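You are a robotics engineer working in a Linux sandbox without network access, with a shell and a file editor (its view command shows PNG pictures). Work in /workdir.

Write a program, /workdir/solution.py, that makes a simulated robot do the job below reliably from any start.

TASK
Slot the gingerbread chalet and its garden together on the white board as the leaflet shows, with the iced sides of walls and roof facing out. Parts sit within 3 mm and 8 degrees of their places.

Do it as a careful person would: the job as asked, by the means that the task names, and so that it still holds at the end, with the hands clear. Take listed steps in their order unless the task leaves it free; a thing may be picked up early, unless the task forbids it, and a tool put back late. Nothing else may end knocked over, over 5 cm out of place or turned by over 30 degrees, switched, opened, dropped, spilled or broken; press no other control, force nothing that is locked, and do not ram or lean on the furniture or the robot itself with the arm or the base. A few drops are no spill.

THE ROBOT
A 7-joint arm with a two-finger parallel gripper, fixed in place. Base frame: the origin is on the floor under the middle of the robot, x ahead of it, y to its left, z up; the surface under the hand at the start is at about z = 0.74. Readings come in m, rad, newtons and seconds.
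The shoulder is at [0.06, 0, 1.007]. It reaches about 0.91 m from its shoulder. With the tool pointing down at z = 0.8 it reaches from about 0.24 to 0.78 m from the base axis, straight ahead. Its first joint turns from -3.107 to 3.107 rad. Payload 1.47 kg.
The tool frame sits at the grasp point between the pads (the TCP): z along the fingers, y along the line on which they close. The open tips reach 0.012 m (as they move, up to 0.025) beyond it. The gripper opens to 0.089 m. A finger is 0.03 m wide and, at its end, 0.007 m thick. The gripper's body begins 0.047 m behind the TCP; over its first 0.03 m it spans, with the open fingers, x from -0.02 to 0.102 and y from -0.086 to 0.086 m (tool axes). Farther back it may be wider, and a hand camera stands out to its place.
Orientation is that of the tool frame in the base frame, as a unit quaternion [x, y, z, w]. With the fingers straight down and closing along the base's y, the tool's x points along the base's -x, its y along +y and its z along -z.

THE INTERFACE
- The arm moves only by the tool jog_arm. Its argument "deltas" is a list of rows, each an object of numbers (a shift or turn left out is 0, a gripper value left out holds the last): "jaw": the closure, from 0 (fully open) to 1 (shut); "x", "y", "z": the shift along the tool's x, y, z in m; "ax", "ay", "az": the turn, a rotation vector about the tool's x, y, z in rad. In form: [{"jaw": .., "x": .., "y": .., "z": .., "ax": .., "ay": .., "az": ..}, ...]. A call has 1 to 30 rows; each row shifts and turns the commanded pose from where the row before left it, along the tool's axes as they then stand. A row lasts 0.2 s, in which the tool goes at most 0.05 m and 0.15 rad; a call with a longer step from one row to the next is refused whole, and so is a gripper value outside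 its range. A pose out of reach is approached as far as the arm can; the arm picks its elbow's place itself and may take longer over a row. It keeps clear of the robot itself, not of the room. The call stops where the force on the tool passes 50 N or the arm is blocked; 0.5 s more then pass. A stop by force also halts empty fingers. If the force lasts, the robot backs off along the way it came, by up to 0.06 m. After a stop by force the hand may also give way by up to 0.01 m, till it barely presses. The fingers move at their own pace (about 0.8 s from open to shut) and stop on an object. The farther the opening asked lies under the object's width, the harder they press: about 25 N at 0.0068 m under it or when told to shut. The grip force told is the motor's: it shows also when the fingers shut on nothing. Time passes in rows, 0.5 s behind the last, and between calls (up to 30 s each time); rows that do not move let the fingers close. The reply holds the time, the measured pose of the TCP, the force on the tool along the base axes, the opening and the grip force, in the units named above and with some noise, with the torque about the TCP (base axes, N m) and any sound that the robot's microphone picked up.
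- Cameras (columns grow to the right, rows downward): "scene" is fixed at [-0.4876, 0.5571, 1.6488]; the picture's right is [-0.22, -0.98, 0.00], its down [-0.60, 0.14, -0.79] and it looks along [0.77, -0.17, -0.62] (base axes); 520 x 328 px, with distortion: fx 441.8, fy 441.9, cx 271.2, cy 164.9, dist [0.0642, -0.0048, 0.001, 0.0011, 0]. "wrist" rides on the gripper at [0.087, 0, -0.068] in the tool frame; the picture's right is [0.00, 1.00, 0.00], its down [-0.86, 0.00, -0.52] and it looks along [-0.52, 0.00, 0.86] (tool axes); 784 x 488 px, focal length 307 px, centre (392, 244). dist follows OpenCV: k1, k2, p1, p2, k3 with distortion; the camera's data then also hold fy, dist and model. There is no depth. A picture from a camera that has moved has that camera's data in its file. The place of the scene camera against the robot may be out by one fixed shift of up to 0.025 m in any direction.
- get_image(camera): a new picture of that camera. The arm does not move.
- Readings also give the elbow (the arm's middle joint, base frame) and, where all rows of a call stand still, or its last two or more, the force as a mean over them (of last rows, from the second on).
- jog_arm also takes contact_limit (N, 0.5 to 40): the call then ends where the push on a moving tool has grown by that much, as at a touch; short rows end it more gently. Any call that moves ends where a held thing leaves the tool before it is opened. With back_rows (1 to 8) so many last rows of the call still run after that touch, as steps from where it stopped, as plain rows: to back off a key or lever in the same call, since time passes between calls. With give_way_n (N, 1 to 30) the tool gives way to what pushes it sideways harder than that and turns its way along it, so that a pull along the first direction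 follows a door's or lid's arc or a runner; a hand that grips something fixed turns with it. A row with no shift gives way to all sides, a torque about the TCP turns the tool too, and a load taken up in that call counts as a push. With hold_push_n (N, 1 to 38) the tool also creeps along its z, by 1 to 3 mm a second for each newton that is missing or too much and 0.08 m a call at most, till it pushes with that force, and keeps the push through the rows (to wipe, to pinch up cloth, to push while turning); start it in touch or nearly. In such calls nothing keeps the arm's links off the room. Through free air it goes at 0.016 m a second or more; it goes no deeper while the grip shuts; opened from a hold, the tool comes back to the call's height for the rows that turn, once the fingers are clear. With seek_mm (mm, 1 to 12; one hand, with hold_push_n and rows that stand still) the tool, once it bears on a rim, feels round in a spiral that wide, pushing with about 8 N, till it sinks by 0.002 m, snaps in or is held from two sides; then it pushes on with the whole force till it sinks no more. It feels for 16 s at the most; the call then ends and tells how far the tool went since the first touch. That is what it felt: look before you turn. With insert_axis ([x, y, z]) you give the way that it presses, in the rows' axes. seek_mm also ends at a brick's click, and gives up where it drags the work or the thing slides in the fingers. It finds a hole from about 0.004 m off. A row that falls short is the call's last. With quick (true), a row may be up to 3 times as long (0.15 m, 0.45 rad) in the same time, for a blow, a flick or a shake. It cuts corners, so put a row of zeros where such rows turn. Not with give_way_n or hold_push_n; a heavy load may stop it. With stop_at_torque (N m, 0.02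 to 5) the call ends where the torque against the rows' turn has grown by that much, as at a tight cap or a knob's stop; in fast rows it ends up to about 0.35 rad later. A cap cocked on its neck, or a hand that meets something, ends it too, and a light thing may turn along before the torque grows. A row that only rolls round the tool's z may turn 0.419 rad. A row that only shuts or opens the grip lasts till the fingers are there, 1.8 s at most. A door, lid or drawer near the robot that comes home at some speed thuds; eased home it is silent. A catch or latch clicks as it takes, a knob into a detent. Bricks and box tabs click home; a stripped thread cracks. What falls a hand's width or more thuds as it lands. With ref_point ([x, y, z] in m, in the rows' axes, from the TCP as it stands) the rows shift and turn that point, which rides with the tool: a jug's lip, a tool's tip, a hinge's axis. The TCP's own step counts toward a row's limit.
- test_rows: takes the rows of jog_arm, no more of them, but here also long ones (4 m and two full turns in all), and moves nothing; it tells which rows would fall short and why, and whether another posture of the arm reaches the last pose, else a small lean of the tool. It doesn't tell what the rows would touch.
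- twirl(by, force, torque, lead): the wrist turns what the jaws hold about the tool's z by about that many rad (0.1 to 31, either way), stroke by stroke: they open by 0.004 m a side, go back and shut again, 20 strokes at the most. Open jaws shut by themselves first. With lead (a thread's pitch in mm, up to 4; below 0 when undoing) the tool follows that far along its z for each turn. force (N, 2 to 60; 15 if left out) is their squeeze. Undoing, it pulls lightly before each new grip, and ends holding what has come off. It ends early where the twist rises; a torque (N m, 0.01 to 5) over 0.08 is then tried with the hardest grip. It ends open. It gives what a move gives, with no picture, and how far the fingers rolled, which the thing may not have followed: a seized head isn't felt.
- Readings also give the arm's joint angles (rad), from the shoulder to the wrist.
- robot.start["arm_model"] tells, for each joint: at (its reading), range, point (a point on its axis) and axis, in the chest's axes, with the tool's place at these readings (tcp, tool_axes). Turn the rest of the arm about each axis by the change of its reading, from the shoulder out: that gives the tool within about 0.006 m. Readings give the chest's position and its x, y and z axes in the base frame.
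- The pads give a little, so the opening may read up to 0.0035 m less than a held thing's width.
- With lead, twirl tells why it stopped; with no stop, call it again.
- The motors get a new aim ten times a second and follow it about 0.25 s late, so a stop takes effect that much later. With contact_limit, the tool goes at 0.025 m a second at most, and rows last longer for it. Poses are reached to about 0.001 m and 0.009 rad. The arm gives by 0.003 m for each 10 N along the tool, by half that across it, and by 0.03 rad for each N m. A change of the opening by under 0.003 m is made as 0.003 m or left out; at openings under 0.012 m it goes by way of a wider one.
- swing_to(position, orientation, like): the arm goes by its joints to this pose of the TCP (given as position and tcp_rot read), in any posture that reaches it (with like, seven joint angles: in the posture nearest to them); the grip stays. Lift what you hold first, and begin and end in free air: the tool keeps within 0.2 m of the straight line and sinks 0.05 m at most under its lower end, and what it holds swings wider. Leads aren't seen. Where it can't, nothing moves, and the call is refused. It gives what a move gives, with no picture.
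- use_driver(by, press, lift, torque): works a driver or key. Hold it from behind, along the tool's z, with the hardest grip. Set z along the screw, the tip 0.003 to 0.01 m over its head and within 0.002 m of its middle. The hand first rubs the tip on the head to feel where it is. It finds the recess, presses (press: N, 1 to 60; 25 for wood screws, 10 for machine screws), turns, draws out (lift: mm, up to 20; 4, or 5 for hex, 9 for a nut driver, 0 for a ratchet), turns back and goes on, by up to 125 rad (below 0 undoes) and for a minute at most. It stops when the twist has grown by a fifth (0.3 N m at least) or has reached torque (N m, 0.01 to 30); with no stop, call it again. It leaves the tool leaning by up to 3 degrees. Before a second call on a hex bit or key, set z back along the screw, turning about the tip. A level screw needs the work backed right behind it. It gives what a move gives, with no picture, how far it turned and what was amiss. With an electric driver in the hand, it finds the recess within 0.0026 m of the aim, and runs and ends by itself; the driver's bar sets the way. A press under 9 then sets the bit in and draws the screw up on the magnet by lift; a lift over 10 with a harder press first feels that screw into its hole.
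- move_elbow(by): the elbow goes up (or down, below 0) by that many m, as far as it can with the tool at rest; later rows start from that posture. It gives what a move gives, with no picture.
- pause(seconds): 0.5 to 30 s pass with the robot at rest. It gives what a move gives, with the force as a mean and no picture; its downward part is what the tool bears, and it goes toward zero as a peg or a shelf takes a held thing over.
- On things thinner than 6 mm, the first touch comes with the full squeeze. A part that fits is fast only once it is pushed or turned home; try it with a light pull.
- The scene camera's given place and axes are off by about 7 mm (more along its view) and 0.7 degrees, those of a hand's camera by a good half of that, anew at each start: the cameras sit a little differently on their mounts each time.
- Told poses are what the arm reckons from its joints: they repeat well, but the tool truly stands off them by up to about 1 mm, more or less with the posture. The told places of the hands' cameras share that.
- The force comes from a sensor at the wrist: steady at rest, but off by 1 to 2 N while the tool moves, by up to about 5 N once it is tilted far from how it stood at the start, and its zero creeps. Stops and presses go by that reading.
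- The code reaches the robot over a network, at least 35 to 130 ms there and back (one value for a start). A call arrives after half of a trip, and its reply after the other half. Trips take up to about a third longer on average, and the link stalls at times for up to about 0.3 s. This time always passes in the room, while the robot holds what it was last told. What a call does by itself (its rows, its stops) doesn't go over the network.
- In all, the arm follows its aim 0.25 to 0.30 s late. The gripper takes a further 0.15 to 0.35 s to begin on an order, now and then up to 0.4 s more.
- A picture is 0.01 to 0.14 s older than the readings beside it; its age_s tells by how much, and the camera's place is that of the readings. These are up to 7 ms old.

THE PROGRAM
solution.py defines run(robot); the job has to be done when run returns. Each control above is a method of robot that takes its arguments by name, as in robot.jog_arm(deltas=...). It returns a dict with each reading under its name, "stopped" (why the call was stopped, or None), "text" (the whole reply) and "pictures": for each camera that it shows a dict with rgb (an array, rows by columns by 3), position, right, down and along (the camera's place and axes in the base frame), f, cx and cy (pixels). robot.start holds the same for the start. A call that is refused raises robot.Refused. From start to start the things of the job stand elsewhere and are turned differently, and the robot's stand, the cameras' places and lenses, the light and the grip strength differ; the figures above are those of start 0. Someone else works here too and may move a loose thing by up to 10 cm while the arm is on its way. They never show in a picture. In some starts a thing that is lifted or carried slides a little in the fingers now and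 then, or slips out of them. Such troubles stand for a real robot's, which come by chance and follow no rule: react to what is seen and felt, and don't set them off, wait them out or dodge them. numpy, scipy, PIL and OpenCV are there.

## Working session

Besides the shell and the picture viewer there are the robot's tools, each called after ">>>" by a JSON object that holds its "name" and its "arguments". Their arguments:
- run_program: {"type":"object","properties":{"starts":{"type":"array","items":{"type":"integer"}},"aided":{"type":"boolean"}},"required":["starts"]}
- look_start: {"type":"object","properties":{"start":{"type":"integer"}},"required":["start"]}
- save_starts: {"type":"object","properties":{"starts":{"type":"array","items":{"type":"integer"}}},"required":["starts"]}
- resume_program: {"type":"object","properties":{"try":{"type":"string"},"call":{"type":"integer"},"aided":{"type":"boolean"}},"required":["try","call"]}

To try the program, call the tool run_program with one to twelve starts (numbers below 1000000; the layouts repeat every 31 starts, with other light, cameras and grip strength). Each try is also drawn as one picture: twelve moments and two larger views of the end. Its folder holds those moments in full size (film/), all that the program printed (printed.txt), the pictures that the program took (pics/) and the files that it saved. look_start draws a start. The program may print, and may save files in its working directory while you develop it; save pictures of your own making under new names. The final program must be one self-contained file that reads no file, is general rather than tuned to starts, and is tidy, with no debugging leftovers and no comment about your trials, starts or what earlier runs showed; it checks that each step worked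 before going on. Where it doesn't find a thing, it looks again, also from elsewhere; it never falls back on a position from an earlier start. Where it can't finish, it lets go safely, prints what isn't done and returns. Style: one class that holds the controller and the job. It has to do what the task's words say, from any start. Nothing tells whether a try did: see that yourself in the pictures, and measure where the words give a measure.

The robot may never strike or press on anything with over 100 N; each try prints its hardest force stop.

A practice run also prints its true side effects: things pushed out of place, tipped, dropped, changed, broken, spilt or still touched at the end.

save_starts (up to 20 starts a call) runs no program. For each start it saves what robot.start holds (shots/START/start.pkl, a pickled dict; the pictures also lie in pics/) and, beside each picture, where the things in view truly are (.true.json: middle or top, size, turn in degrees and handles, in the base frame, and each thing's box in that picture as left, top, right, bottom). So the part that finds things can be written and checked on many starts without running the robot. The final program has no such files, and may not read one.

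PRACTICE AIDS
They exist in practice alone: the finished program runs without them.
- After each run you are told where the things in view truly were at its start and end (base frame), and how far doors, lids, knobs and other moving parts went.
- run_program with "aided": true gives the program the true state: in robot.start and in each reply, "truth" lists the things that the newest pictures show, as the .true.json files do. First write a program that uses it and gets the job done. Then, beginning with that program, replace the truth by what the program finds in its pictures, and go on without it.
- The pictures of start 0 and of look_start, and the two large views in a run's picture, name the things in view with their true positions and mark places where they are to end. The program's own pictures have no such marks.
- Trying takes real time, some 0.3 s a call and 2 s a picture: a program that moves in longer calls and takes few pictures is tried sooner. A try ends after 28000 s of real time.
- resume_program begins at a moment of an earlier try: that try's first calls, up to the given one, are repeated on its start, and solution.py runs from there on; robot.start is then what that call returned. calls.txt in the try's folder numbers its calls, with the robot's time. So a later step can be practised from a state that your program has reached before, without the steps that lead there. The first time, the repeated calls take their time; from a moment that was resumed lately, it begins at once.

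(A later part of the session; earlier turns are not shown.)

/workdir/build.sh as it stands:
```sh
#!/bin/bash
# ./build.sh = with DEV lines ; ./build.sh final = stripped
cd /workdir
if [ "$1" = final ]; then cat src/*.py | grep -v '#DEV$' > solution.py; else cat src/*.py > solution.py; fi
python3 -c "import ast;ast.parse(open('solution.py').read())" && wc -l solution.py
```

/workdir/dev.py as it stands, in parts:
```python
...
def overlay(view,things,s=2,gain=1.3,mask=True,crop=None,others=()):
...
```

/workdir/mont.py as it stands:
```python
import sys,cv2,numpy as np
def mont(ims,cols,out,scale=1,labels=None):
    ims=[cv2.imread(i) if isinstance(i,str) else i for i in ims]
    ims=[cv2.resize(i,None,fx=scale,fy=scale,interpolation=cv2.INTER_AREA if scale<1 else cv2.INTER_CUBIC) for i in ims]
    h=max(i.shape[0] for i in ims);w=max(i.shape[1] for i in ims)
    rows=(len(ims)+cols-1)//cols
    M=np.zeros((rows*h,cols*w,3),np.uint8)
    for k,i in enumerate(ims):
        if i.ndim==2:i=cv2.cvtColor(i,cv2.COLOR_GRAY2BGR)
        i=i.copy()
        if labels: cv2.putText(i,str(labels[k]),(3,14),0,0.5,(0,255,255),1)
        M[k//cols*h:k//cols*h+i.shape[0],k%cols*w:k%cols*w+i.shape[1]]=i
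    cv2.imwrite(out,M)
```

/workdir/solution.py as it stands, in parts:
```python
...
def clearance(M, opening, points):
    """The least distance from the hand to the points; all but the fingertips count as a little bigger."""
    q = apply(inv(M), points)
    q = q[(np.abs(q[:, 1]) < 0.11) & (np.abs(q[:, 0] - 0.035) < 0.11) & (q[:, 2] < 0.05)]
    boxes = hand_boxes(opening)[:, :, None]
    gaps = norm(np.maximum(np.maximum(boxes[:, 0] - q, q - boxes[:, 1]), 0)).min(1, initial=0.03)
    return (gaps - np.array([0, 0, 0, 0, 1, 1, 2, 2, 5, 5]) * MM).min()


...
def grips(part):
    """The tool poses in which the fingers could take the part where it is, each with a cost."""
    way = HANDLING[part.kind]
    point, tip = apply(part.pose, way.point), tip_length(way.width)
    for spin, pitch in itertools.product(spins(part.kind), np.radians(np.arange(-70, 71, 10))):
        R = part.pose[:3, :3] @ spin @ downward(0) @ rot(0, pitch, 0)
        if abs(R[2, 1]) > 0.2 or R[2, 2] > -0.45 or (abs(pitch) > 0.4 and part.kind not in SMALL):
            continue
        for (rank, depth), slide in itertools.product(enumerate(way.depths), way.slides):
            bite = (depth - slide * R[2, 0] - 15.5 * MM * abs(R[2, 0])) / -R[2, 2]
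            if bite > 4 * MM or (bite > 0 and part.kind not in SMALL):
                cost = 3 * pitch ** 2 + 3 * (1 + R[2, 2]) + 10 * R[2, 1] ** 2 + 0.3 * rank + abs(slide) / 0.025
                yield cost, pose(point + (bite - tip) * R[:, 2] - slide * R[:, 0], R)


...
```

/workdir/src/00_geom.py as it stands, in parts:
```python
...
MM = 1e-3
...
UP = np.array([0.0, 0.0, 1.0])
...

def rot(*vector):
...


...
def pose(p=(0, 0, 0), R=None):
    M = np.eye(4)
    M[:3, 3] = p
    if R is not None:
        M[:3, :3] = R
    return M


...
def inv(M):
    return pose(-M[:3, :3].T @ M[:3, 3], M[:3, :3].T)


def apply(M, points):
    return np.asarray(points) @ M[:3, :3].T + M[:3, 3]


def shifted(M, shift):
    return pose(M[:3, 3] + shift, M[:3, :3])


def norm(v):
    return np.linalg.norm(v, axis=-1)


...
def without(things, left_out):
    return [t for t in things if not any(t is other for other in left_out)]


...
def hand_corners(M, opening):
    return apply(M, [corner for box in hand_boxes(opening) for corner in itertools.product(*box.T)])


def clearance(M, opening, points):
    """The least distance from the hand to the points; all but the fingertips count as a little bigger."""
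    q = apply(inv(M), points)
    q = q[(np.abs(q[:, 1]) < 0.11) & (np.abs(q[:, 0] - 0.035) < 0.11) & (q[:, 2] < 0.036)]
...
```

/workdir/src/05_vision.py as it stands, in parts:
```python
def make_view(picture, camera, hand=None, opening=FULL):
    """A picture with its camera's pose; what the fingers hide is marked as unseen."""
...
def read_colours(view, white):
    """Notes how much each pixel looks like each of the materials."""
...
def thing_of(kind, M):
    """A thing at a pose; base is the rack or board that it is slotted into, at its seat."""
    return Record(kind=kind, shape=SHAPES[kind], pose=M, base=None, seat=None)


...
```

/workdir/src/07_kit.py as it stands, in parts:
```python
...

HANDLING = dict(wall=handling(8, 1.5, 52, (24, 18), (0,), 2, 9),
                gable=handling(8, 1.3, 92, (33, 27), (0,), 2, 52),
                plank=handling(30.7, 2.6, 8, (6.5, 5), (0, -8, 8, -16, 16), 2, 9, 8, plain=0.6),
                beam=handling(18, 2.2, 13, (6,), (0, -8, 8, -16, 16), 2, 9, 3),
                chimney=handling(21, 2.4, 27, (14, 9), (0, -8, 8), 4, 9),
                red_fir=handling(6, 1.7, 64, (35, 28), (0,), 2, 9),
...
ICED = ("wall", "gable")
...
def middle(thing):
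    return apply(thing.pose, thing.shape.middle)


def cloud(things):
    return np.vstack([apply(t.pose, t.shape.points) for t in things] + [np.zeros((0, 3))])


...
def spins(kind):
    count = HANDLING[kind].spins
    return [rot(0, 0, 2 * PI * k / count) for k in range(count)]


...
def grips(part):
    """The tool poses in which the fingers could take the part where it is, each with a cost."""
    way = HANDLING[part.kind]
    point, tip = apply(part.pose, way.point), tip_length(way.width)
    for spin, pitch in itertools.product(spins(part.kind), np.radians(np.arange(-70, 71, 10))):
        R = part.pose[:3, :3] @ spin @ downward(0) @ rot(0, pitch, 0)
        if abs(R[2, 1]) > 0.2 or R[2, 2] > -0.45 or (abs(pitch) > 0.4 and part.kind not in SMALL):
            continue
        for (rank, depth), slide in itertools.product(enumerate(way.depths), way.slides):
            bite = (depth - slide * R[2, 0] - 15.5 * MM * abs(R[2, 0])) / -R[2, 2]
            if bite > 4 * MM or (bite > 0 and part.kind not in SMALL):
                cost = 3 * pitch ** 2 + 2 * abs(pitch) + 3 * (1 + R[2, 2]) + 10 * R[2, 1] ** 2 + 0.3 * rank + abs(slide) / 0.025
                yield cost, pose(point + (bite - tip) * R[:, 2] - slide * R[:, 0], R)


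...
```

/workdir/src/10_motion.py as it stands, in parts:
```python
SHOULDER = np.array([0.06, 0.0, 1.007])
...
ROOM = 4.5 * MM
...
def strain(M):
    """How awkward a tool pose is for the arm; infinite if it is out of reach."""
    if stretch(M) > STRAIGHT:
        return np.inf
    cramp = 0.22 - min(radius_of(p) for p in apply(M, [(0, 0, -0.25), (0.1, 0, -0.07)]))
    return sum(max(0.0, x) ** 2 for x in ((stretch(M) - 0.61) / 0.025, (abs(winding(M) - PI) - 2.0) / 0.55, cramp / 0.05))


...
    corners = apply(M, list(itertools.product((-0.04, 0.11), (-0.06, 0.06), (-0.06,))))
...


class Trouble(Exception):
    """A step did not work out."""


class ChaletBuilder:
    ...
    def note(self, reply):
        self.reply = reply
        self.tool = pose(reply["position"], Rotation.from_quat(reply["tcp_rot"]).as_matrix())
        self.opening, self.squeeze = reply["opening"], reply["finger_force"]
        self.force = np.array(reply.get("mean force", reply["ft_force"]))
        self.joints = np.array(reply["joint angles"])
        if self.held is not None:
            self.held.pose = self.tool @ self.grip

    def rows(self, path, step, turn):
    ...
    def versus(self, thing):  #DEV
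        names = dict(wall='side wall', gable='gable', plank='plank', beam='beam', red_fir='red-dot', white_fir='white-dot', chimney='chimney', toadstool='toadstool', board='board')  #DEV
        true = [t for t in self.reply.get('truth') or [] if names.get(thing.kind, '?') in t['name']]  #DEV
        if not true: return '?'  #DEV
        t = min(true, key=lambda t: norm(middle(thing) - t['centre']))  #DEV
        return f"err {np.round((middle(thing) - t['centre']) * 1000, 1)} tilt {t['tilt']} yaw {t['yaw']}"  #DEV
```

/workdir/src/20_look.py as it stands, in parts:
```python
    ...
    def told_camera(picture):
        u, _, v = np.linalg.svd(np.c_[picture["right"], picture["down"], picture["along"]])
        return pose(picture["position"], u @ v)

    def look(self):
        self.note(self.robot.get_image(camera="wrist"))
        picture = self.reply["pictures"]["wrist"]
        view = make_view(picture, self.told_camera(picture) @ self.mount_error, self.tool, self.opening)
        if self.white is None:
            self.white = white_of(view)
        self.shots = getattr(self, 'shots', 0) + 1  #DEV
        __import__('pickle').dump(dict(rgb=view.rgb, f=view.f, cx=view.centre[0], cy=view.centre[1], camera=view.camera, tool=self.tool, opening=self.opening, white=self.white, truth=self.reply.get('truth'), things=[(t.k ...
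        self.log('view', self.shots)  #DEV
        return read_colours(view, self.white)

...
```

```bash
cd /workdir && cat > src/30_plan.py <<'EOF'

    # ------------------------------------------------------------------ planning

    def clear_area(self):
        """The outline of the area between the robot and the things, where nothing unknown stands."""
        return cv2.convexHull(np.vstack([cloud(self.things)[::5], SHOULDER])[:, :2].astype(np.float32))

    def crowding(self, M, opening, points, axis, least):
        """A cost for the hand's nearness to the points as it comes along the axis; infinite if it won't fit."""
        low = hand_corners(M, opening)[:, 2] - self.table
        if low.min() < 0.5 * MM or low[16:].min() < 4 * MM:
            return np.inf
        gap = 1.0
        for back in (0, 0.015, 0.04):
            gap = min(gap, clearance(shifted(M, axis * back), opening, points))
            if gap < least:
                return np.inf
        return (max(0.0, 4 * MM - gap) / (2 * MM)) ** 2

    def plan(self, part, base, seats):
        """The best way to take the part to one of the seats of the board or rack, or None."""
        way, area = HANDLING[part.kind], self.clear_area()
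        opening = way.width + 2 * ROOM
        around, scene = cloud(self.things), cloud(without(self.things, [part]))
        around = around[norm(around - middle(part)) < 0.18]
        turns = [np.eye(3)] if part.kind in ICED else spins(part.kind)[::2 if part.kind == "toadstool" else 1]
        ends = [(place, pose(R=turn), frame, scene[(norm(scene - frame[:3, 3]) < 0.2) & (scene[:, 2] > frame[2, 3] - 0.04)])
                for place in seats for frame in [base.pose @ place] for turn in turns]
        best, least_rest = Record(cost=np.inf), 0.0
        options = [(cost + strain(M) + trespass(M, area), M) for cost, M in grips(part)]
        for cost, take in sorted(options, key=lambda option: option[0]):
            if cost + least_rest >= best.cost:
                break
            cost += self.crowding(take, opening, around, UP, MM)
            if cost >= best.cost:
                continue
            grip = inv(take) @ part.pose
            puts = [frame @ turn @ inv(grip) for _, turn, frame, _ in ends]
            for total, k in sorted((cost + strain(put) + trespass(put, area), k) for k, put in enumerate(puts)):
                place, turn, frame, near = ends[k]
                if total + least_rest >= best.cost:
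                    break
                for short in np.arange(0, way.short + MM / 2, MM):
                    rest = self.crowding(shifted(puts[k], frame[:3, 2] * short), opening, near, frame[:3, 2], 0.4 * MM)
                    if rest < np.inf:
                        rest = min(rest, 1.5) + short / (4 * MM)
                        if total + rest < best.cost:
                            least_rest = 0.8 * rest if way.short else 0.0
                            best = Record(cost=total + rest, part=part, grip=grip, base=base, seat=place, turn=turn,
                                          short=short)
                        break
        return best if best.cost < np.inf else None
EOF
python3 - <<'EOF'
s=open('src/10_motion.py').read()
s=s.replace('''class Trouble(''','''def trespass(M, area):
    """A cost for a hand that sticks out of the area that is known to be clear."""
    corners = apply(M, list(itertools.product((-0.04, 0.11), (-0.06, 0.06), (-0.06,))))
    depth = max(-cv2.pointPolygonTest(area, (float(x), float(y)), True) for x, y, _ in corners)
    return (max(0.0, depth - 0.04) / 0.05) ** 2


class Trouble(''')
open('src/10_motion.py','w').write(s)
s=open('src/07_kit.py').read()
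s=s.replace("cost = 3 * pitch ** 2 + 3 * (1 + R[2, 2])","cost = 3 * pitch ** 2 + 2 * abs(pitch) + 3 * (1 + R[2, 2])")
open('src/07_kit.py','w').write(s)
s=open('src/00_geom.py').read()
s=s.replace('''def rot(*vector):
    return Rotation.from_rotvec(np.ravel(vector)).as_matrix()''','''def rot(*vector):
    return cv2.Rodrigues(np.ravel(vector).astype(float))[0]''')
s=s.replace('''    boxes = hand_boxes(opening)[:, :, None]
    gaps = norm(np.maximum(np.maximum(boxes[:, 0] - q, q - boxes[:, 1]), 0)).min(1, initial=0.03)
    return (gaps - np.array([0, 0, 0, 0, 1, 1, 2, 2, 5, 5]) * MM).min()''','''    gaps = [norm(np.maximum(np.maximum(low - p, p - high), 0)).min(initial=0.01)
            for low, high in hand_boxes(opening) for p in [q[q[:, 2] < high[2] + 0.01]]]
    return min(gaps - np.array([0, 0, 0, 0, 1, 1, 2, 2, 5, 5]) * MM)''')
s=s.replace("(q[:, 2] < 0.05)]","(q[:, 2] < 0.036)]")
open('src/00_geom.py','w').write(s)
EOF
python3 t8.py $(seq 0 30)
```

```text
0: wa 0.0 wa 1.6/p20 ga 0.0 ga 0.0 pl 0.0 pl 0.0 pl 3.2/s6 pl 3.5/s6/p10 be 3.9/p20 ch 0.0 re 0.0 re 0.7/p10 wh 5.0/s12/p10 wh 5.0/s12/p10 to 2.5/p20  [7s]
1: wa 0.0 wa 1.6/p20 ga 0.0 ga 0.0 pl 0.0 pl 0.0 pl 3.0/s6 pl 3.2/s6 be 1.5 ch 0.0 re 0.0 re 0.3 wh 5.0/s12/p10 wh 5.0/s12/p10 to 2.3/p20  [7s]
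2: wa 0.0 wa 1.6/p20 ga 0.0 ga 0.0 pl 0.0 pl 0.0 pl 3.1/s5 pl 3.5/s6/p10 be NONE ch 0.2 re 0.0 re 0.4 wh 5.0/s12/p10 wh 5.0/s12/p10 to 0.9/p10  [4s]
3: wa 0.1 wa 1.7/p20 ga 0.0 ga 0.0 pl 0.0 pl 0.0 pl 3.0/s6 pl 3.0/s6 be 1.5 ch 6.5/p26 re 0.0 re 0.8/p10 wh 5.0/s12/p10 wh 5.0/s12/p10 to 5.6/p20  [3s]
4: wa 0.1 wa 1.6/p20 ga 0.0 ga 0.0 pl 0.0 pl 0.0 pl 3.0/s6 pl 3.2/s6 be 1.5 ch 6.6/p36 re 0.0 re 0.6/p10 wh 5.0/s12/p10 wh 5.0/s12/p10 to 2.5/p20  [8s]
5: wa 0.1 wa 1.8/p20 ga 0.0 ga 0.1 pl 0.0 pl 0.0 pl 3.0/s6 pl 5.9/s6/p10 be 1.8 ch 0.1 re 0.0 re 0.3 wh 5.0/s12/p10 wh 5.0/s12/p10 to 2.6/p20  [6s]
6: wa 0.1 wa 1.7/p20 ga 0.0 ga 0.0 pl 0.0 pl 0.0 pl 3.0/s6 pl 3.0/s6 be 1.5 ch 1.9/p10 re 0.0 re 1.4/p20 wh 5.0/s12/p10 wh 5.0/s12/p10 to 1.9/p10  [4s]
7: wa 0.0 wa 1.5/p20 ga 0.0 ga 0.0 pl 0.0 pl 0.0 pl 3.2/s6 pl 3.5/s6/p10 be 2.8/p20 ch NONE re 0.0 re 0.8/p10 wh 5.0/s12/p10 wh 5.0/s12/p10 to 0.8/p10  [4s]
8: wa 0.1 wa 1.6/p20 ga 0.0 ga 0.0 pl 0.0 pl 0.0 pl 3.0/s6 pl 3.2/s6 be 2.3/p10 ch 0.0 re 0.0 re 0.0 wh 5.0/s12/p10 wh 5.0/s12/p10 to 4.5/p53  [2s]
9: wa 0.0 wa 1.6/p20 ga 0.0 ga 0.0 pl 0.0 pl 0.0 pl 3.0/s6 pl 3.0/s6 be 1.9 ch NONE re 0.2 re 1.8/p20 wh 5.0/s12/p10 wh 5.3/s12/p10 to 4.7/p53  [2s]
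10: wa 0.0 wa 1.6/p20 ga 0.0 ga 0.0 pl 0.0 pl 0.0 pl 3.0/s6 pl 3.0/s6 be 1.5 ch 1.0 re 0.0 re 0.3 wh 5.0/s12/p10 wh 5.0/s12/p10 to 2.1/p20  [7s]
11: wa 0.1 wa 1.6/p20 ga 0.0 ga 0.0 pl 0.0 pl 0.0 pl 3.1/s6 pl 3.2/s6 be 1.6 ch 0.1 re 0.0 re 0.3 wh 5.0/s12/p10 wh 5.0/s12/p10 to 2.0/p20  [7s]
12: wa 0.1 wa 1.6/p20 ga 0.0 ga 0.0 pl 0.0 pl 0.0 pl 3.2/s6 pl 3.7/s6 be 1.8 ch 1.9/p10 re 0.0 re 0.0 wh 5.0/s12/p10 wh 5.0/s12/p10 to 0.8/p10  [2s]
13: wa 0.1 wa 2.0/p20 ga 0.0 ga 0.0 pl 0.0 pl 0.0 pl 3.0/s6 pl 3.0/s6 be 1.5 ch 0.0 re 0.0 re 0.2 wh 5.0/s12/p10 wh 5.0/s12/p10 to 2.5/p20  [8s]
14: wa 0.1 wa 1.7/p20 ga 0.0 ga 0.1 pl 0.0 pl 0.0 pl 3.0/s6 pl 3.1/s6 be 1.5 ch 0.1 re 0.0 re 0.3 wh 5.0/s12/p10 wh 5.0/s12/p10 to 2.3/p20  [7s]
15: wa 0.1 wa 1.6/p20 ga 0.0 ga 0.1 pl 0.0 pl 0.0 pl 3.1/s6 pl 3.3/s6 be 1.6 ch 0.1 re 0.0 re 0.6/p10 wh 5.0/s12/p10 wh 5.0/s12/p10 to 0.9/p10  [4s]
16: wa 0.0 wa 1.5/p20 ga 0.0 ga 0.0 pl 0.0 pl 0.2 pl 3.4/s6 pl 4.9/s6/p10 be 1.5 ch 2.0/p20 re 0.0 re 0.7/p10 wh 5.0/s12/p10 wh 5.0/s12/p10 to 0.9/p10  [3s]
17: wa 0.1 wa 1.8/p20 ga 0.0 ga 0.1 pl 0.0 pl 0.0 pl 3.0/s6 pl 3.0/s6 be 2.0 ch 0.0 re 0.1 re 2.3/p20 wh 5.0/s12/p10 wh 5.4/s12/p10 to 2.4/p10  [8s]
18: wa 0.1 wa 1.7/p20 ga 0.0 ga 0.0 pl 0.0 pl 0.0 pl 3.1/s6 pl 3.1/s6 be 1.5 ch 1.5 re 0.0 re 0.3 wh 5.0/s12/p10 wh 5.0/s12/p10 to 2.1/p20  [6s]
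19: wa 0.1 wa 2.0/p20 ga 0.0 ga 0.0 pl 0.0 pl 0.0 pl 3.0/s6 pl 3.0/s6 be 1.6 ch 0.9 re 0.0 re 0.2 wh 5.0/s12/p10 wh 5.0/s12/p10 to 2.0/p10  [7s]
20: wa 0.1 wa 2.1/p20 ga 0.0 ga 0.0 pl 0.0 pl 0.0 pl 3.0/s6 pl 3.0/s6 be 1.5 ch 0.0 re 0.0 re 0.0 wh 5.0/s12/p10 wh 5.0/s12/p10 to 2.6/p20  [7s]
21: wa 0.1 wa 1.6/p20 ga 0.0 ga 0.0 pl 0.0 pl 0.0 pl 3.2/s6 pl 3.2/s6 be NONE ch 1.0 re 0.0 re 0.3 wh 5.0/s12/p10 wh 5.0/s12/p10 to 2.9/p20  [11s]
22: wa 0.1 wa 2.1/p20 ga 0.0 ga 0.0 pl 0.0 pl 0.0 pl 3.1/s6 pl 3.4/s5 be 1.8 ch 5.2/p36 re 0.0 re 0.3 wh 5.0/s12/p10 wh 5.0/s12/p10 to 2.7/p20  [9s]
23: wa 0.0 wa 1.5/p20 ga 0.0 ga 0.0 pl 0.0 pl 0.0 pl 3.0/s6 pl 3.2/s6 be 3.2/p20 ch 2.4/p20 re 0.9 re 2.7/p20 wh 5.8/s14 wh 6.1/s12/p10 to 2.0/p20  [4s]
24: wa 0.1 wa 1.6/p20 ga 0.0 ga 0.0 pl 0.0 pl 0.0 pl 3.1/s6 pl 3.9/s6/p10 be 1.5 ch 0.0 re 0.2 re 2.5/p20 wh 5.0/s12/p10 wh 5.5/s12/p10 to 2.8/p20  [3s]
25: wa 0.1 wa 1.8/p20 ga 0.0 ga 0.1 pl 0.0 pl 0.0 pl 3.0/s6 pl 3.0/s6 be 1.8 ch NONE re 0.0 re 1.3/p20 wh 5.0/s12/p10 wh 5.0/s12/p10 to 0.8/p10  [3s]
26: wa 0.0 wa 1.6/p20 ga 0.0 ga 0.0 pl 0.1 pl 0.1 pl 3.2/s6 pl 3.7/s6/p10 be 1.5 ch 0.2 re 0.0 re 0.3 wh 5.0/s12/p10 wh 5.0/s12/p10 to 0.8/p10  [4s]
27: wa 0.0 wa 1.6/p20 ga 0.0 ga 0.0 pl 0.0 pl 0.0 pl 3.1/s6 pl 3.2/s6 be 1.8 ch 0.1 re 0.0 re 0.3 wh 5.0/s12/p10 wh 5.0/s12/p10 to 2.7/p20  [9s]
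28: wa 0.1 wa 1.7/p20 ga 0.0 ga 0.0 pl 0.0 pl 0.0 pl 3.0/s6 pl 3.2/s6 be 1.8 ch 0.1 re 0.0 re 0.0 wh 5.0/s12/p10 wh 5.0/s12/p10 to 2.6/p10  [8s]
29: wa 0.1 wa 1.7/p20 ga 0.0 ga 0.0 pl 0.0 pl 0.0 pl 3.0/s6 pl 3.1/s6 be 1.5 ch 0.4 re 0.0 re 0.3 wh 5.0/s12/p10 wh 5.0/s12/p10 to 2.3/p20  [8s]
30: wa 0.0 wa 1.6/p20 ga 0.0 ga 0.0 pl 0.0 pl 0.0 pl 3.2/s6 pl NONE be 2.8/p20 ch 0.3 re 0.6 re 2.4/p20 wh 5.4/s14 wh 5.8/s12/p10 to 2.5/p20  [6s]
```

```bash
cd /workdir && sed -i 's/rest = min(rest, 1.5) + short \/ (4 \* MM)/rest = min(rest, 1.5) + 2.5 * short \/ way.entry/' src/30_plan.py && sed -i 's/wall=handling(8, 1.5, 52, (24, 18)/wall=handling(8, 1.5, 52, (22, 13)/' src/07_kit.py && python3 t8.py 1 && ./build.sh
```

```text
1: wa 0.0 wa 0.3 ga 0.0 ga 0.0 pl 0.0 pl 0.0 pl 3.2/s6 pl 3.4/s6 be 1.5 ch 0.0 re 0.0 re 0.3 wh 2.0/s14 wh 2.0/s14 to 2.3/p20  [6s]
1273 solution.py
```

>>> {"name": "run_program", "arguments": {"starts": [1], "aided": true}}

```text
start 1: the program crashed; ended at 10 s after 6 calls; force stops 0; side effects: none; picture: runs/015_start1/film.png
truly, at the start (base frame, m): gingerbread board middle [0.45, -0.08, 0.748], turned -89.0 degrees; gingerbread side wall middle [0.325, 0.159, 0.783], turned -86.0 degrees; gingerbread gable middle [0.415, 0.165, 0.798], turned -86.0 degrees; gingerbread side wall middle [0.37, 0.162, 0.783], turned -86.0 degrees; gingerbread gable middle [0.46, 0.168, 0.798], turned -86.0 degrees; gingerbread roof plank middle [0.292, -0.408, 0.744], turned 167.0 degrees; gingerbread roof plank middle [0.363, -0.336, 0.744], turned -7.0 degrees; gingerbread roof plank middle [0.29, -0.249, 0.744], turned 11.0 degrees; gingerbread roof plank middle [0.437, -0.331, 0.744], turned -166.0 degrees; sugar ridge beam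 middle [0.567, -0.311, 0.746], turned -2.0 degrees; red-dotted fir half middle [0.613, 0.134, 0.789], turned -89.0 degrees; white-dotted fir half middle [0.614, 0.064, 0.784], turned -89.0 degrees; red-dotted fir half middle [0.615, -0.006, 0.789], turned -89.0 degrees; white-dotted fir half middle [0.616, -0.076, 0.784], turned -89.0 degrees; gingerbread chimney middle [0.545, 0.115, 0.759], turned 111.0 degrees; marzipan toadstool middle [0.297, -0.169, 0.759], turned -85.0 degrees
truly, at the end (base frame, m): gingerbread board middle [0.45, -0.08, 0.748], turned -89.0 degrees; gingerbread side wall middle [0.325, 0.159, 0.783], turned -86.0 degrees; gingerbread gable middle [0.415, 0.165, 0.798], turned -86.0 degrees; gingerbread side wall middle [0.37, 0.162, 0.783], turned -86.0 degrees; gingerbread gable middle [0.46, 0.168, 0.798], turned -86.0 degrees; gingerbread roof plank middle [0.292, -0.408, 0.744], turned 167.0 degrees; gingerbread roof plank middle [0.363, -0.336, 0.744], turned -7.0 degrees; gingerbread roof plank middle [0.29, -0.249, 0.744], turned 11.0 degrees; gingerbread roof plank middle [0.437, -0.331, 0.744], turned -166.0 degrees; sugar ridge beam middle [0.567, -0.311, 0.746], turned -2.0 degrees; red-dotted fir half middle [0.613, 0.134, 0.789], turned -89.0 degrees; white-dotted fir half middle [0.614, 0.064, 0.784], turned -89.0 degrees; red-dotted fir half middle [0.615, -0.006, 0.789], turned -89.0 degrees; white-dotted fir half middle [0.616, -0.076, 0.784], turned -89.0 degrees; gingerbread chimney middle [0.545, 0.115, 0.759], turned 111.0 degrees; marzipan toadstool middle [0.297, -0.169, 0.759], turned -85.0 degrees
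Traceback (most recent call last):
  File "solution.py", line 1273, in run
    ChaletBuilder(robot).build()
    ~~~~~~~~~~~~~~~~~~~~~~~~~~^^
  File "solution.py", line 1259, in build
    self.survey()
    ~~~~~~~~~~~^^
  File "solution.py", line 994, in survey
    views = [self.find_board()]
             ~~~~~~~~~~~~~~~^^
  File "solution.py", line 959, in find_board
    view = self.look_at(place, 0.30, PI, 0.2)
  File "solution.py", line 926, in look_at
    return self.look()
           ~~~~~~~~~^^
  File "solution.py", line 911, in look
    self.note(self.robot.get_image(camera="wrist"))
    ~~~~~~~~~^^^^^^^^^^^^^^^^^^^^^^^^^^^^^^^^^^^^^^
  File "solution.py", line 774, in note
    self.tool = pose(reply["position"], Rotation.from_quat(reply["tcp_rot"]).as_matrix())
                     ~~~~~^^^^^^^^^^^^
KeyError: 'position'
```

```bash
cd /workdir && python3 - <<'EOF'
s=open('src/20_look.py').read()
s=s.replace('''        self.note(self.robot.get_image(camera="wrist"))
        picture = self.reply["pictures"]["wrist"]
        view = make_view(picture, self.told_camera(picture) @ self.mount_error, self.tool, self.opening)
''','''        reply = self.robot.get_image(camera="wrist")
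        self.truth = reply.get('truth')  #DEV
        picture = reply["pictures"]["wrist"]
        self.note_tool(self.told_camera(picture) @ inv(self.mount))
        view = make_view(picture, self.tool @ self.mount @ self.mount_error, self.tool, self.opening)
''').replace("truth=self.reply.get('truth')","truth=self.truth")
open('src/20_look.py','w').write(s)
s=open('src/10_motion.py').read()
s=s.replace('''        self.tool = pose(reply["position"], Rotation.from_quat(reply["tcp_rot"]).as_matrix())
        self.opening''','''        self.note_tool(pose(reply["position"], Rotation.from_quat(reply["tcp_rot"]).as_matrix()))
        self.opening''').replace('''        if self.held is not None:
            self.held.pose = self.tool @ self.grip
''','''
    def note_tool(self, M):
        self.tool = M
        if self.held is not None:
            self.held.pose = M @ self.grip
''').replace("self.reply.get('truth') or []","self.truth or []")
open('src/10_motion.py','w').write(s)
EOF
./build.sh; cat runs/014_start1/pics/0*wrist.json | head -c 900
```

```text
1278 solution.py
{"position": [0.3745, -0.0372, 1.0565], "right": [-0.003, 1.0, -0.0002], "down": [0.8561, 0.0027, 0.5167], "along": [0.5167, 0.0014, -0.8561], "f": 306.6, "cx": 392.0, "cy": 244.0, "age_s": 0.031}{"position": [0.3185, 0.2462, 0.9311], "right": [0.9977, 0.0685, -0.0031], "down": [0.0602, -0.8537, 0.5172], "along": [0.0327, -0.5162, -0.8559], "f": 306.6, "cx": 392.0, "cy": 244.0, "age_s": 0.024}{"position": [0.3182, 0.2459, 0.9421], "right": [0.9977, 0.0686, -0.0032], "down": [0.0604, -0.8537, 0.5173], "along": [0.0327, -0.5163, -0.8559], "f": 306.6, "cx": 392.0, "cy": 244.0, "age_s": 0.027}{"position": [0.4535, 0.255, 0.9529], "right": [0.9976, 0.0683, -0.0037], "down": [0.0603, -0.8534, 0.5179], "along":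 [0.0322, -0.517, -0.8555], "f": 306.6, "cx": 392.0, "cy": 244.0, "age_s": 0.027}{"position": [0.4539, 0.2553, 0.9636], "right": [0.9977, 0.0687, -0.0044], "down": [0.061, -0.8532, 0.5179
```

>>> {"name": "run_program", "arguments": {"starts": [1], "aided": true}}

```text
start 1: the program crashed; ended at 175 s after 102 calls; force stops 0; side effects: ginger wall is still touched; picture: runs/016_start1/film.png
truly, at the start (base frame, m): gingerbread board middle [0.45, -0.08, 0.748], turned -89.0 degrees; gingerbread side wall middle [0.325, 0.159, 0.783], turned -86.0 degrees; gingerbread gable middle [0.415, 0.165, 0.798], turned -86.0 degrees; gingerbread side wall middle [0.37, 0.162, 0.783], turned -86.0 degrees; gingerbread gable middle [0.46, 0.168, 0.798], turned -86.0 degrees; gingerbread roof plank middle [0.292, -0.408, 0.744], turned 167.0 degrees; gingerbread roof plank middle [0.363, -0.336, 0.744], turned -7.0 degrees; gingerbread roof plank middle [0.29, -0.249, 0.744], turned 11.0 degrees; gingerbread roof plank middle [0.437, -0.331, 0.744], turned -166.0 degrees; sugar ridge beam middle [0.567, -0.311, 0.746], turned -2.0 degrees; red-dotted fir half middle [0.613, 0.134, 0.789], turned -89.0 degrees; white-dotted fir half middle [0.614, 0.064, 0.784], turned -89.0 degrees; red-dotted fir half middle [0.615, -0.006, 0.789], turned -89.0 degrees; white-dotted fir half middle [0.616, -0.076, 0.784], turned -89.0 degrees; gingerbread chimney middle [0.545, 0.115, 0.759], turned 111.0 degrees; marzipan toadstool middle [0.297, -0.169, 0.759], turned -85.0 degrees
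truly, at the end (base frame, m): gingerbread board middle [0.45, -0.08, 0.748], turned -89.0 degrees; gingerbread side wall middle [0.476, -0.125, 0.784], turned 1.0 degrees; gingerbread gable middle [0.415, 0.165, 0.798], turned -86.0 degrees; gingerbread side wall middle [0.479, -0.034, 0.814], turned -179.0 degrees; gingerbread gable middle [0.46, 0.168, 0.798], turned -86.0 degrees; gingerbread roof plank middle [0.292, -0.408, 0.744], turned 167.0 degrees; gingerbread roof plank middle [0.363, -0.336, 0.744], turned -7.0 degrees; gingerbread roof plank middle [0.29, -0.249, 0.744], turned 11.0 degrees; gingerbread roof plank middle [0.437, -0.331, 0.744], turned -166.0 degrees; sugar ridge beam middle [0.567, -0.311, 0.746], turned -2.0 degrees; red-dotted fir half middle [0.613, 0.134, 0.789], turned -89.0 degrees; white-dotted fir half middle [0.614, 0.064, 0.784], turned -89.0 degrees; red-dotted fir half middle [0.615, -0.006, 0.789], turned -89.0 degrees; white-dotted fir half middle [0.616, -0.076, 0.784], turned -89.0 degrees; gingerbread chimney middle [0.545, 0.115, 0.759], turned 111.0 degrees; marzipan toadstool middle [0.297, -0.169, 0.759], turned -85.0 degrees
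Traceback (most recent call last):
  File "solution.py", line 1278, in run
    ChaletBuilder(robot).build()
    ~~~~~~~~~~~~~~~~~~~~~~~~~~^^
  File "solution.py", line 1273, in build
    self.place(plan, anchor)
    ~~~~~~~~~~^^^^^^^^^^^^^^
  File "solution.py", line 1238, in place
    frame = self.measure_seat(view, plan.base, anchor, plan.seat)
  File "solution.py", line 1121, in measure_seat
    raise Trouble(f"the {base.kind} is not where it was")
<run_path>.Trouble: the board is not where it was
```

```bash
cd /workdir && cut -c1-170 runs/016_start1/log.txt | grep -v ' view '
```

```text
9.8 board 0.43 [np.float32(-0.1), np.float32(1.62)]
37.9 calibrated [ 4.39 -2.55  0.82  2.9   0.25 -8.75] [0.43 0.41 1.6  1.51 0.9  1.08 1.65]
37.9 search wall_rack 1.84 [0.39 0.16 0.75]
37.9 search fir_rack 1.87 [ 0.62 -0.01  0.75]
37.9 search plank 1.87 [ 0.36 -0.34  0.74]
37.9 search plank 1.56 [ 0.44 -0.33  0.74]
37.9 search plank 1.54 [ 0.29 -0.25  0.74]
37.9 search plank 1.52 [ 0.29 -0.41  0.74]
37.9 search beam 1.89 [ 0.57 -0.31  0.75]
37.9 search chimney 1.63 [0.55 0.12 0.76]
71.2   close 1.57
71.2 search toadstool 1.55 [ 0.3  -0.17  0.76]
90.8   close 1.86
90.8 icing wall -1 [array([0., 0.]), array([902. ,   1.2])]
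90.8 icing wall -1 [array([0., 0.]), array([902. ,   1.1])]
90.8 icing gable -1 [array([0., 0.]), array([902. ,   1.2])]
90.8 icing gable -1 [array([0., 0.]), array([820. ,   1.3])]
90.8 board [ 0.45 -0.08  0.75] err [0.6 0.1 0.7] tilt 0 yaw -89.0
90.8 wall [0.33 0.16 0.78] err [ 0.1 -0.1  0. ] tilt 0 yaw -86.0
90.8 wall [0.37 0.16 0.78] err [ 0.  -0.2 -0. ] tilt 0 yaw -86.0
90.8 gable [0.41 0.16 0.8 ] err [-0.1 -0.4 -0.6] tilt 0 yaw -86.0
90.8 gable [0.46 0.17 0.8 ] err [-0.1 -0.5 -0.7] tilt 0 yaw -86.0
90.8 wall_rack [0.39 0.16 0.75] ?
90.8 red_fir [0.61 0.13 0.79] err [ 0.  -0.2  0.3] tilt 0 yaw -89.0
90.8 white_fir [0.61 0.06 0.78] err [ 0.1 -0.2 -0.1] tilt 0 yaw -89.0
90.8 red_fir [ 0.62 -0.01  0.79] err [ 0.  -0.2  0.6] tilt 0 yaw -89.0
90.8 white_fir [ 0.62 -0.08  0.78] err [ 0.1 -0.2  0.2] tilt 0 yaw -89.0
90.8 fir_rack [ 0.62 -0.01  0.75] ?
90.8 plank [ 0.36 -0.34  0.74] err [ 0.3 -0.3 -0.2] tilt 0 yaw -7.0
90.8 plank [ 0.44 -0.33  0.74] err [ 0.7 -0.6  0.1] tilt 0 yaw -166.0
90.8 plank [ 0.29 -0.25  0.74] err [-0.1 -0.5 -0.4] tilt 0 yaw 11.0
90.8 plank [ 0.29 -0.41  0.74] err [-1.  -0.6 -0.5] tilt 0 yaw 167.0
90.8 beam [ 0.57 -0.31  0.75] err [ 0.3 -0.1  0.8] tilt 0 yaw -2.0
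90.8 chimney [0.55 0.12 0.76] err [ 0.   0.3 -0.4] tilt 0 yaw 111.0
90.8 toadstool [ 0.3  -0.17  0.76] err [ 0.2 -0.3 -1.7] tilt 0 yaw -85.0
90.8 PLAN wall 0.01 0.0 [ 0.    0.    0.06  3.14 -0.   -0.  ] [np.float64(0.0), np.float64(0.3)]
97.8 track wall_rack [ 0.31  0.72  0.04 -0.63 -5.55 -4.94] 858 0.94 1.23
97.8   pick err [ 0.2  1.  -0.3] tilt 0 yaw -86.0
100.3 track wall_rack [-0.12 -0.01  0.15  0.2  -0.12  0.76] 767 0.92 1.21
100.3   pick err [ 0.1  0.9 -0.2] tilt 0 yaw -86.0
104.8   creep 2.96 [-0.15  0.08  0.  ] [0. 0. 0.] 0.1
105.6   creep 2.06 [-0.05  0.08  0.  ] [-0.07 -0.11  0.  ] 0.2
106.4   creep 0.76 [0.05 0.18 0.  ] [0.13 0.09 0.  ] 0.0
107.3   creep -0.14 [0.05 0.08 0.  ] [-0.07  0.09  0.1 ] 0.2
109.5 clasp 8.0 2.3 [-0.13 -0.05 -0.09]
115.2 grip [-1.12  0.44  0.3   6.6  -5.48  1.11] 107 0.96
115.2 track board [-0.14 -0.16 -0.17  1.36 -1.21 -0.42] 303 0.93 1.62
115.2   held err [-1.  -0.4 -1. ] tilt 0 yaw 1.0 board err [ 0.5 -0.   0.6] tilt 0 yaw -89.0 to go [ -0.73  -0.86 122.92   2.94   9.87  -6.64]
119.9 grip [-0.07 -0.04 -0.05  1.73 -0.8   0.71] 106 0.96
119.9 track board [-0.06  0.12  0.09 -0.46 -1.05  0.28] 253 0.97 1.58
119.9   held err [-0.8 -0.8 -0.9] tilt 0 yaw 1.0 board err [0.4 0.1 0.7] tilt 0 yaw -89.0 to go [-0.21 -0.31 29.94  2.59  5.11 -8.05]
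123.2 grip [-0.04  0.01  0.15 -0.42  0.17 -0.84] 107 0.97
123.2 track board [-0.01  0.04 -0.2   0.26 -0.44 -0.09] 238 0.98 1.43
123.2   held err [-1.2 -0.5 -1.3] tilt 0 yaw 1.0 board err [0.4 0.1 0.5] tilt 0 yaw -89.0 to go [ 0.52 -0.1  12.71  1.11  2.2   4.67]
130.3   creep 13.03 [ 0.59 -0.08  0.  ] [0. 0. 0.] 2.8
131.2   creep 11.83 [ 0.89 -0.08  0.  ] [-0.01  0.14 -0.05] 2.2
132.0   creep 10.73 [-0.31  0.12 -0.  ] [-0.11  0.04 -0.05] 2.4
132.8   creep 9.53 [-0.51 -0.08 -0.  ] [ 0.09 -0.16  0.05] 2.2
133.7   creep 8.63 [ 0.69 -0.38  0.  ] [ 0.09 -0.16 -0.05] 2.6
134.5   creep 8.53 [-0.21 -0.08  0.  ] [-0.11  0.14  0.05] 2.6
135.3   creep 8.13 [-0.21  0.02 -0.  ] [-1.01 -0.16  1.95] 2.3
136.1   creep 6.43 [ 0.14  0.29 -0.  ] [-0.91  0.04  2.05] 2.4
137.0   creep 5.73 [ 0.    0.19 -0.  ] [-0.51 -0.06  1.85] 2.1
137.8   creep 4.93 [0.4  0.09 0.  ] [-0.91  0.04  2.25] 2.7
138.6   creep 3.03 [-0.53 -0.5   0.  ] [ 0.19 -0.26  0.35] 2.5
139.4   creep 2.63 [-0.13 -0.   -0.  ] [-0.21  0.44  1.65] 2.5
140.3   creep 2.33 [-0.13 -0.   -0.  ] [-0.41  0.34  2.65] 3.0
140.3 grip [-1.17 -0.05  1.48  6.24 -7.55 -0.47] 105 0.79
140.3 track board [-0.13  0.17 -0.02 -0.2   0.25  0.19] 208 0.98 1.41
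140.3   down 2.33 err [-1.4 -0.3 -6.2] tilt 7 yaw 1.0 [-1.74  0.16 -0.24  7.65  9.65  5.73]
144.3 track board [ 0.42 -0.33  0.14  0.14 -0.09  0.37] 425 0.84 1.47
144.3   PLACED wall err [ 0.5 -0.5 -5.9] tilt 7 yaw 1.0 [-1.   -0.19  2.06 -3.05 10.99  2.36] 0.86
144.3 PLAN wall 0.3 0.0 [0.   0.   0.06 0.   3.14 0.  ] [np.float64(0.3)]
149.5 track wall_rack [ 0.19 -0.81  0.19 -0.41  3.73  2.24] 793 0.94 1.34
149.5   pick err [ 0.3 -0.3  0.3] tilt 0 yaw -86.0
151.9 track wall_rack [-0.03  0.06 -0.2   0.11  0.58  0.07] 772 0.91 1.13
151.9   pick err [ 0.3 -0.2  0.1] tilt 0 yaw -86.0
158.5   creep 3.38 [-0.08  0.39  0.  ] [0. 0. 0.] 0.0
159.3   creep 2.18 [1.02 0.09 0.  ] [ 0.16 -0.1  -0.03] 0.1
160.2   creep 1.28 [-0.08  0.29  0.  ] [ 0.06  0.   -0.03] 0.2
161.0   creep 0.38 [-0.38 -0.61  0.  ] [ 0.06  0.1  -0.03] 0.1
161.8   creep -0.82 [-0.08  0.39  0.  ] [-0.04  0.    0.17] 0.1
164.3 clasp 7.1 18.5 [ 0.21  0.32 -0.05]
170.1 grip [ -3.48   0.27   3.92   3.84 -43.83  -3.25] 114 0.89
170.1 track board [-0.27  0.21  0.19  0.18  0.01 -0.05] 452 0.75 1.49
170.1   held err [-4.1 -0.7 -4.2] tilt 0 yaw -179.0 board err [0.4 0.2 0.8] tilt 0 yaw -89.0 to go [  4.64   1.3  120.55  -2.34 -45.33   1.07]
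174.7 grip [ -1.12  -0.03   1.11   2.27 -16.29  -1.21] 112 0.94
174.7 track board [ 0.18  0.28 -0.32 -1.21 -0.26 -0.12] 424 0.53 0.85
```

```bash
cd /workdir && cat >> dev.py <<'EOF'
def load(run,k):
    d=pickle.load(open(glob.glob(f'/workdir/runs/{run}*/view{k:03d}.pkl')[0],'rb'))
    v=read_colours(make_view(d,d['camera'],d['tool'],d['opening']),d['white'])
    th=[]
    for kind,M,held,base in d['things']:
        t=thing_of(kind,M);t.held=held;t.basekind=base;th.append(t)
    return d,v,th
def show(run,ks,s=2,crop=None,cols=2,model=True,gain=1.3):
    ims=[]
    for k in ks:
        d,v,th=load(run,k);im=overlay(v,th if model else [],s,gain,mask=False)
        if crop: im=im[int(crop[1]*s):int(crop[3]*s),int(crop[0]*s):int(crop[2]*s)]
        ims.append(im)
    mont(ims,cols,'/workdir/v/a.png',1,labels=list(ks))
EOF
grep view runs/016_start1/log.txt | tail -12 | tr '\n' ' '; python3 -c "
exec(open('dev.py').read())
for k in (20,21,24,25):
    d,v,th=load('016',k);print([(t['size'],t['tilt']) for t in d['truth'] if 'wall' in t['name']])
show('016',[19,20,24,25],2,(192,100,592,400),2)
"; cut -c1-120 runs/014_start1/log.txt | sed 's/gingerbread//' | head -48
```

```text
90.8 view 14 97.8 view 15 100.3 view 16 115.2 view 17 119.9 view 18 123.2 view 19 140.3 view 20 144.3 view 21 149.5 view 22 151.9 view 23 170.1 view 24 174.7 view 25 [([0.112, 0.008, 0.061], 7), ([0.112, 0.008, 0.061], 0)]
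[([0.112, 0.008, 0.061], 7), ([0.112, 0.008, 0.061], 0)]
[([0.112, 0.008, 0.061], 7), ([0.112, 0.008, 0.061], 0)]
[([0.112, 0.008, 0.061], 7), ([0.112, 0.008, 0.061], 2)]
21.1  side wall 8.0 [8.8 0. ] 8.8 0.1 [-0.09  0.16  0.18]
24.7  side wall 7.5 [8.  0.9] 8.0 1.1 [-0.1   0.17  0.14]
28.1  side wall 7.0 [8.  0.5] 8.0 0.7 [-0.1   0.17  0.15]
31.7  side wall 6.5 [7.6 4.1] 7.6 3.8 [-0.11  0.17  0.13]
34.8  side wall 6.0 [7.6 6.5] 7.6 6.0 [-0.03  0.14  0.17]
38.3  side wall 5.5 [7.6 7.2] 7.6 7.3 [-0.06  0.12  0.16]
41.0 up 7.6 7.8 [-0.23  0.04 -0.43]
55.8  gable 8.0 [8.4 0. ] 8.4 0.1 [-0.16  0.04  0.07]
59.4  gable 7.5 [8.  2.4] 8.0 2.3 [-0.16  0.    0.03]
62.5  gable 7.0 [8.  1.1] 8.0 1.2 [-0.14  0.08  0.07]
65.8  gable 6.5 [7.6 5.2] 7.6 4.7 [-0.06  0.06  0.04]
69.1  gable 6.0 [ 7.1 19.2] 6.9 18.1 [-0.05  0.05  0.05]
71.8 up 6.9 18.2 [ 0.07  0.08 -0.44]
97.4 red-dotted fir half 6.0 [6.4 0. ] 6.4 0.1 [-0.08  0.04 -0.18]
100.9 red-dotted fir half 5.5 [6.  3.1] 6.0 3.0 [-0.09  0.08 -0.18]
106.0 red-dotted fir half 5.0 [5.6 2.5] 5.6 1.9 [-0.08  0.09 -0.22]
109.7 red-dotted fir half 4.5 [5.2 4.9] 5.2 4.1 [-0.07  0.05 -0.19]
113.3 red-dotted fir half 4.0 [5.2 5. ] 5.2 5.0 [-0.08  0.05 -0.22]
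116.8 red-dotted fir half 3.5 [5.2 4.8] 5.2 4.9 [-0.02  0.08 -0.23]
120.5 red-dotted fir half 2.8 [ 5.2 10.4] 5.2 9.8 [-0.02  0.09 -0.23]
123.2 up 5.2 10.6 [-0.02  0.06 -0.32]
143.7 white-dotted fir half 6.0 [6.  0.2] 6.0 0.2 [ 0.11  0.14 -0.14]
147.7 white-dotted fir half 5.5 [6.  0.8] 6.0 0.1 [ 0.14  0.11 -0.16]
151.4 white-dotted fir half 5.0 [5.6 4.9] 5.6 4.6 [ 0.1   0.12 -0.14]
155.1 white-dotted fir half 4.5 [5.6 5. ] 5.6 5.6 [ 0.06  0.17 -0.13]
158.8 white-dotted fir half 4.0 [5.6 5.5] 5.6 5.2 [ 0.13  0.17 -0.13]
162.2 white-dotted fir half 3.5 [5.6 5.3] 5.6 4.7 [ 0.11  0.19 -0.11]
165.9 white-dotted fir half 2.8 [ 5.6 10.6] 5.6 10.8 [ 0.12  0.22 -0.13]
168.6 up 5.6 10.7 [ 0.2   0.28 -0.15]
172.5 EARLY stopped in row 17: the force on the tool changed by as much as was asked; the commanded pose now lies on the
189.2  roof plank 30.7 [30.8  0. ] 30.8 0.0 [ 0.08  0.23 -0.21]
192.8  roof plank 30.2 [30.4  1.1] 30.4 1.5 [ 0.02  0.25 -0.2 ]
196.3  roof plank 29.7 [30.4  1.7] 30.4 2.3 [ 0.    0.27 -0.11]
199.8  roof plank 29.2 [30.4  2.5] 30.4 2.2 [-0.02  0.29 -0.09]
203.3  roof plank 28.7 [30.   4.4] 30.0 4.7 [0.1  0.27 0.12]
207.0  roof plank 28.2 [30.   5.1] 30.0 5.3 [0.03 0.24 0.09]
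210.5  roof plank 27.5 [29.5  5.2] 29.5 5.8 [0.07 0.31 0.11]
213.2 up 29.5 5.7 [-0.03  0.26 -0.48]
239.4 sugar ridge beam 18.0 [18.1  0.9] 18.1 1.3 [ 0.09  0.18 -0.12]
242.5 sugar ridge beam 17.5 [18.1  0.4] 18.1 0.5 [ 0.03  0.13 -0.02]
246.2 sugar ridge beam 17.0 [18.1  1.9] 18.1 1.7 [ 0.13  0.23 -0.06]
249.5 sugar ridge beam 16.5 [18.1  2.5] 18.1 2.9 [0.11 0.22 0.01]
252.8 sugar ridge beam 16.0 [18.1  5.4] 18.1 4.7 [0.13 0.17 0.02]
256.1 sugar ridge beam 15.5 [18.1  5.8] 18.1 5.6 [0.18 0.19 0.16]
259.6 sugar ridge beam 14.8 [18.1  8.1] 18.1 7.8 [ 0.01  0.15 -0.05]
262.3 up 18.1 7.5 [ 0.12  0.23 -0.66]
```

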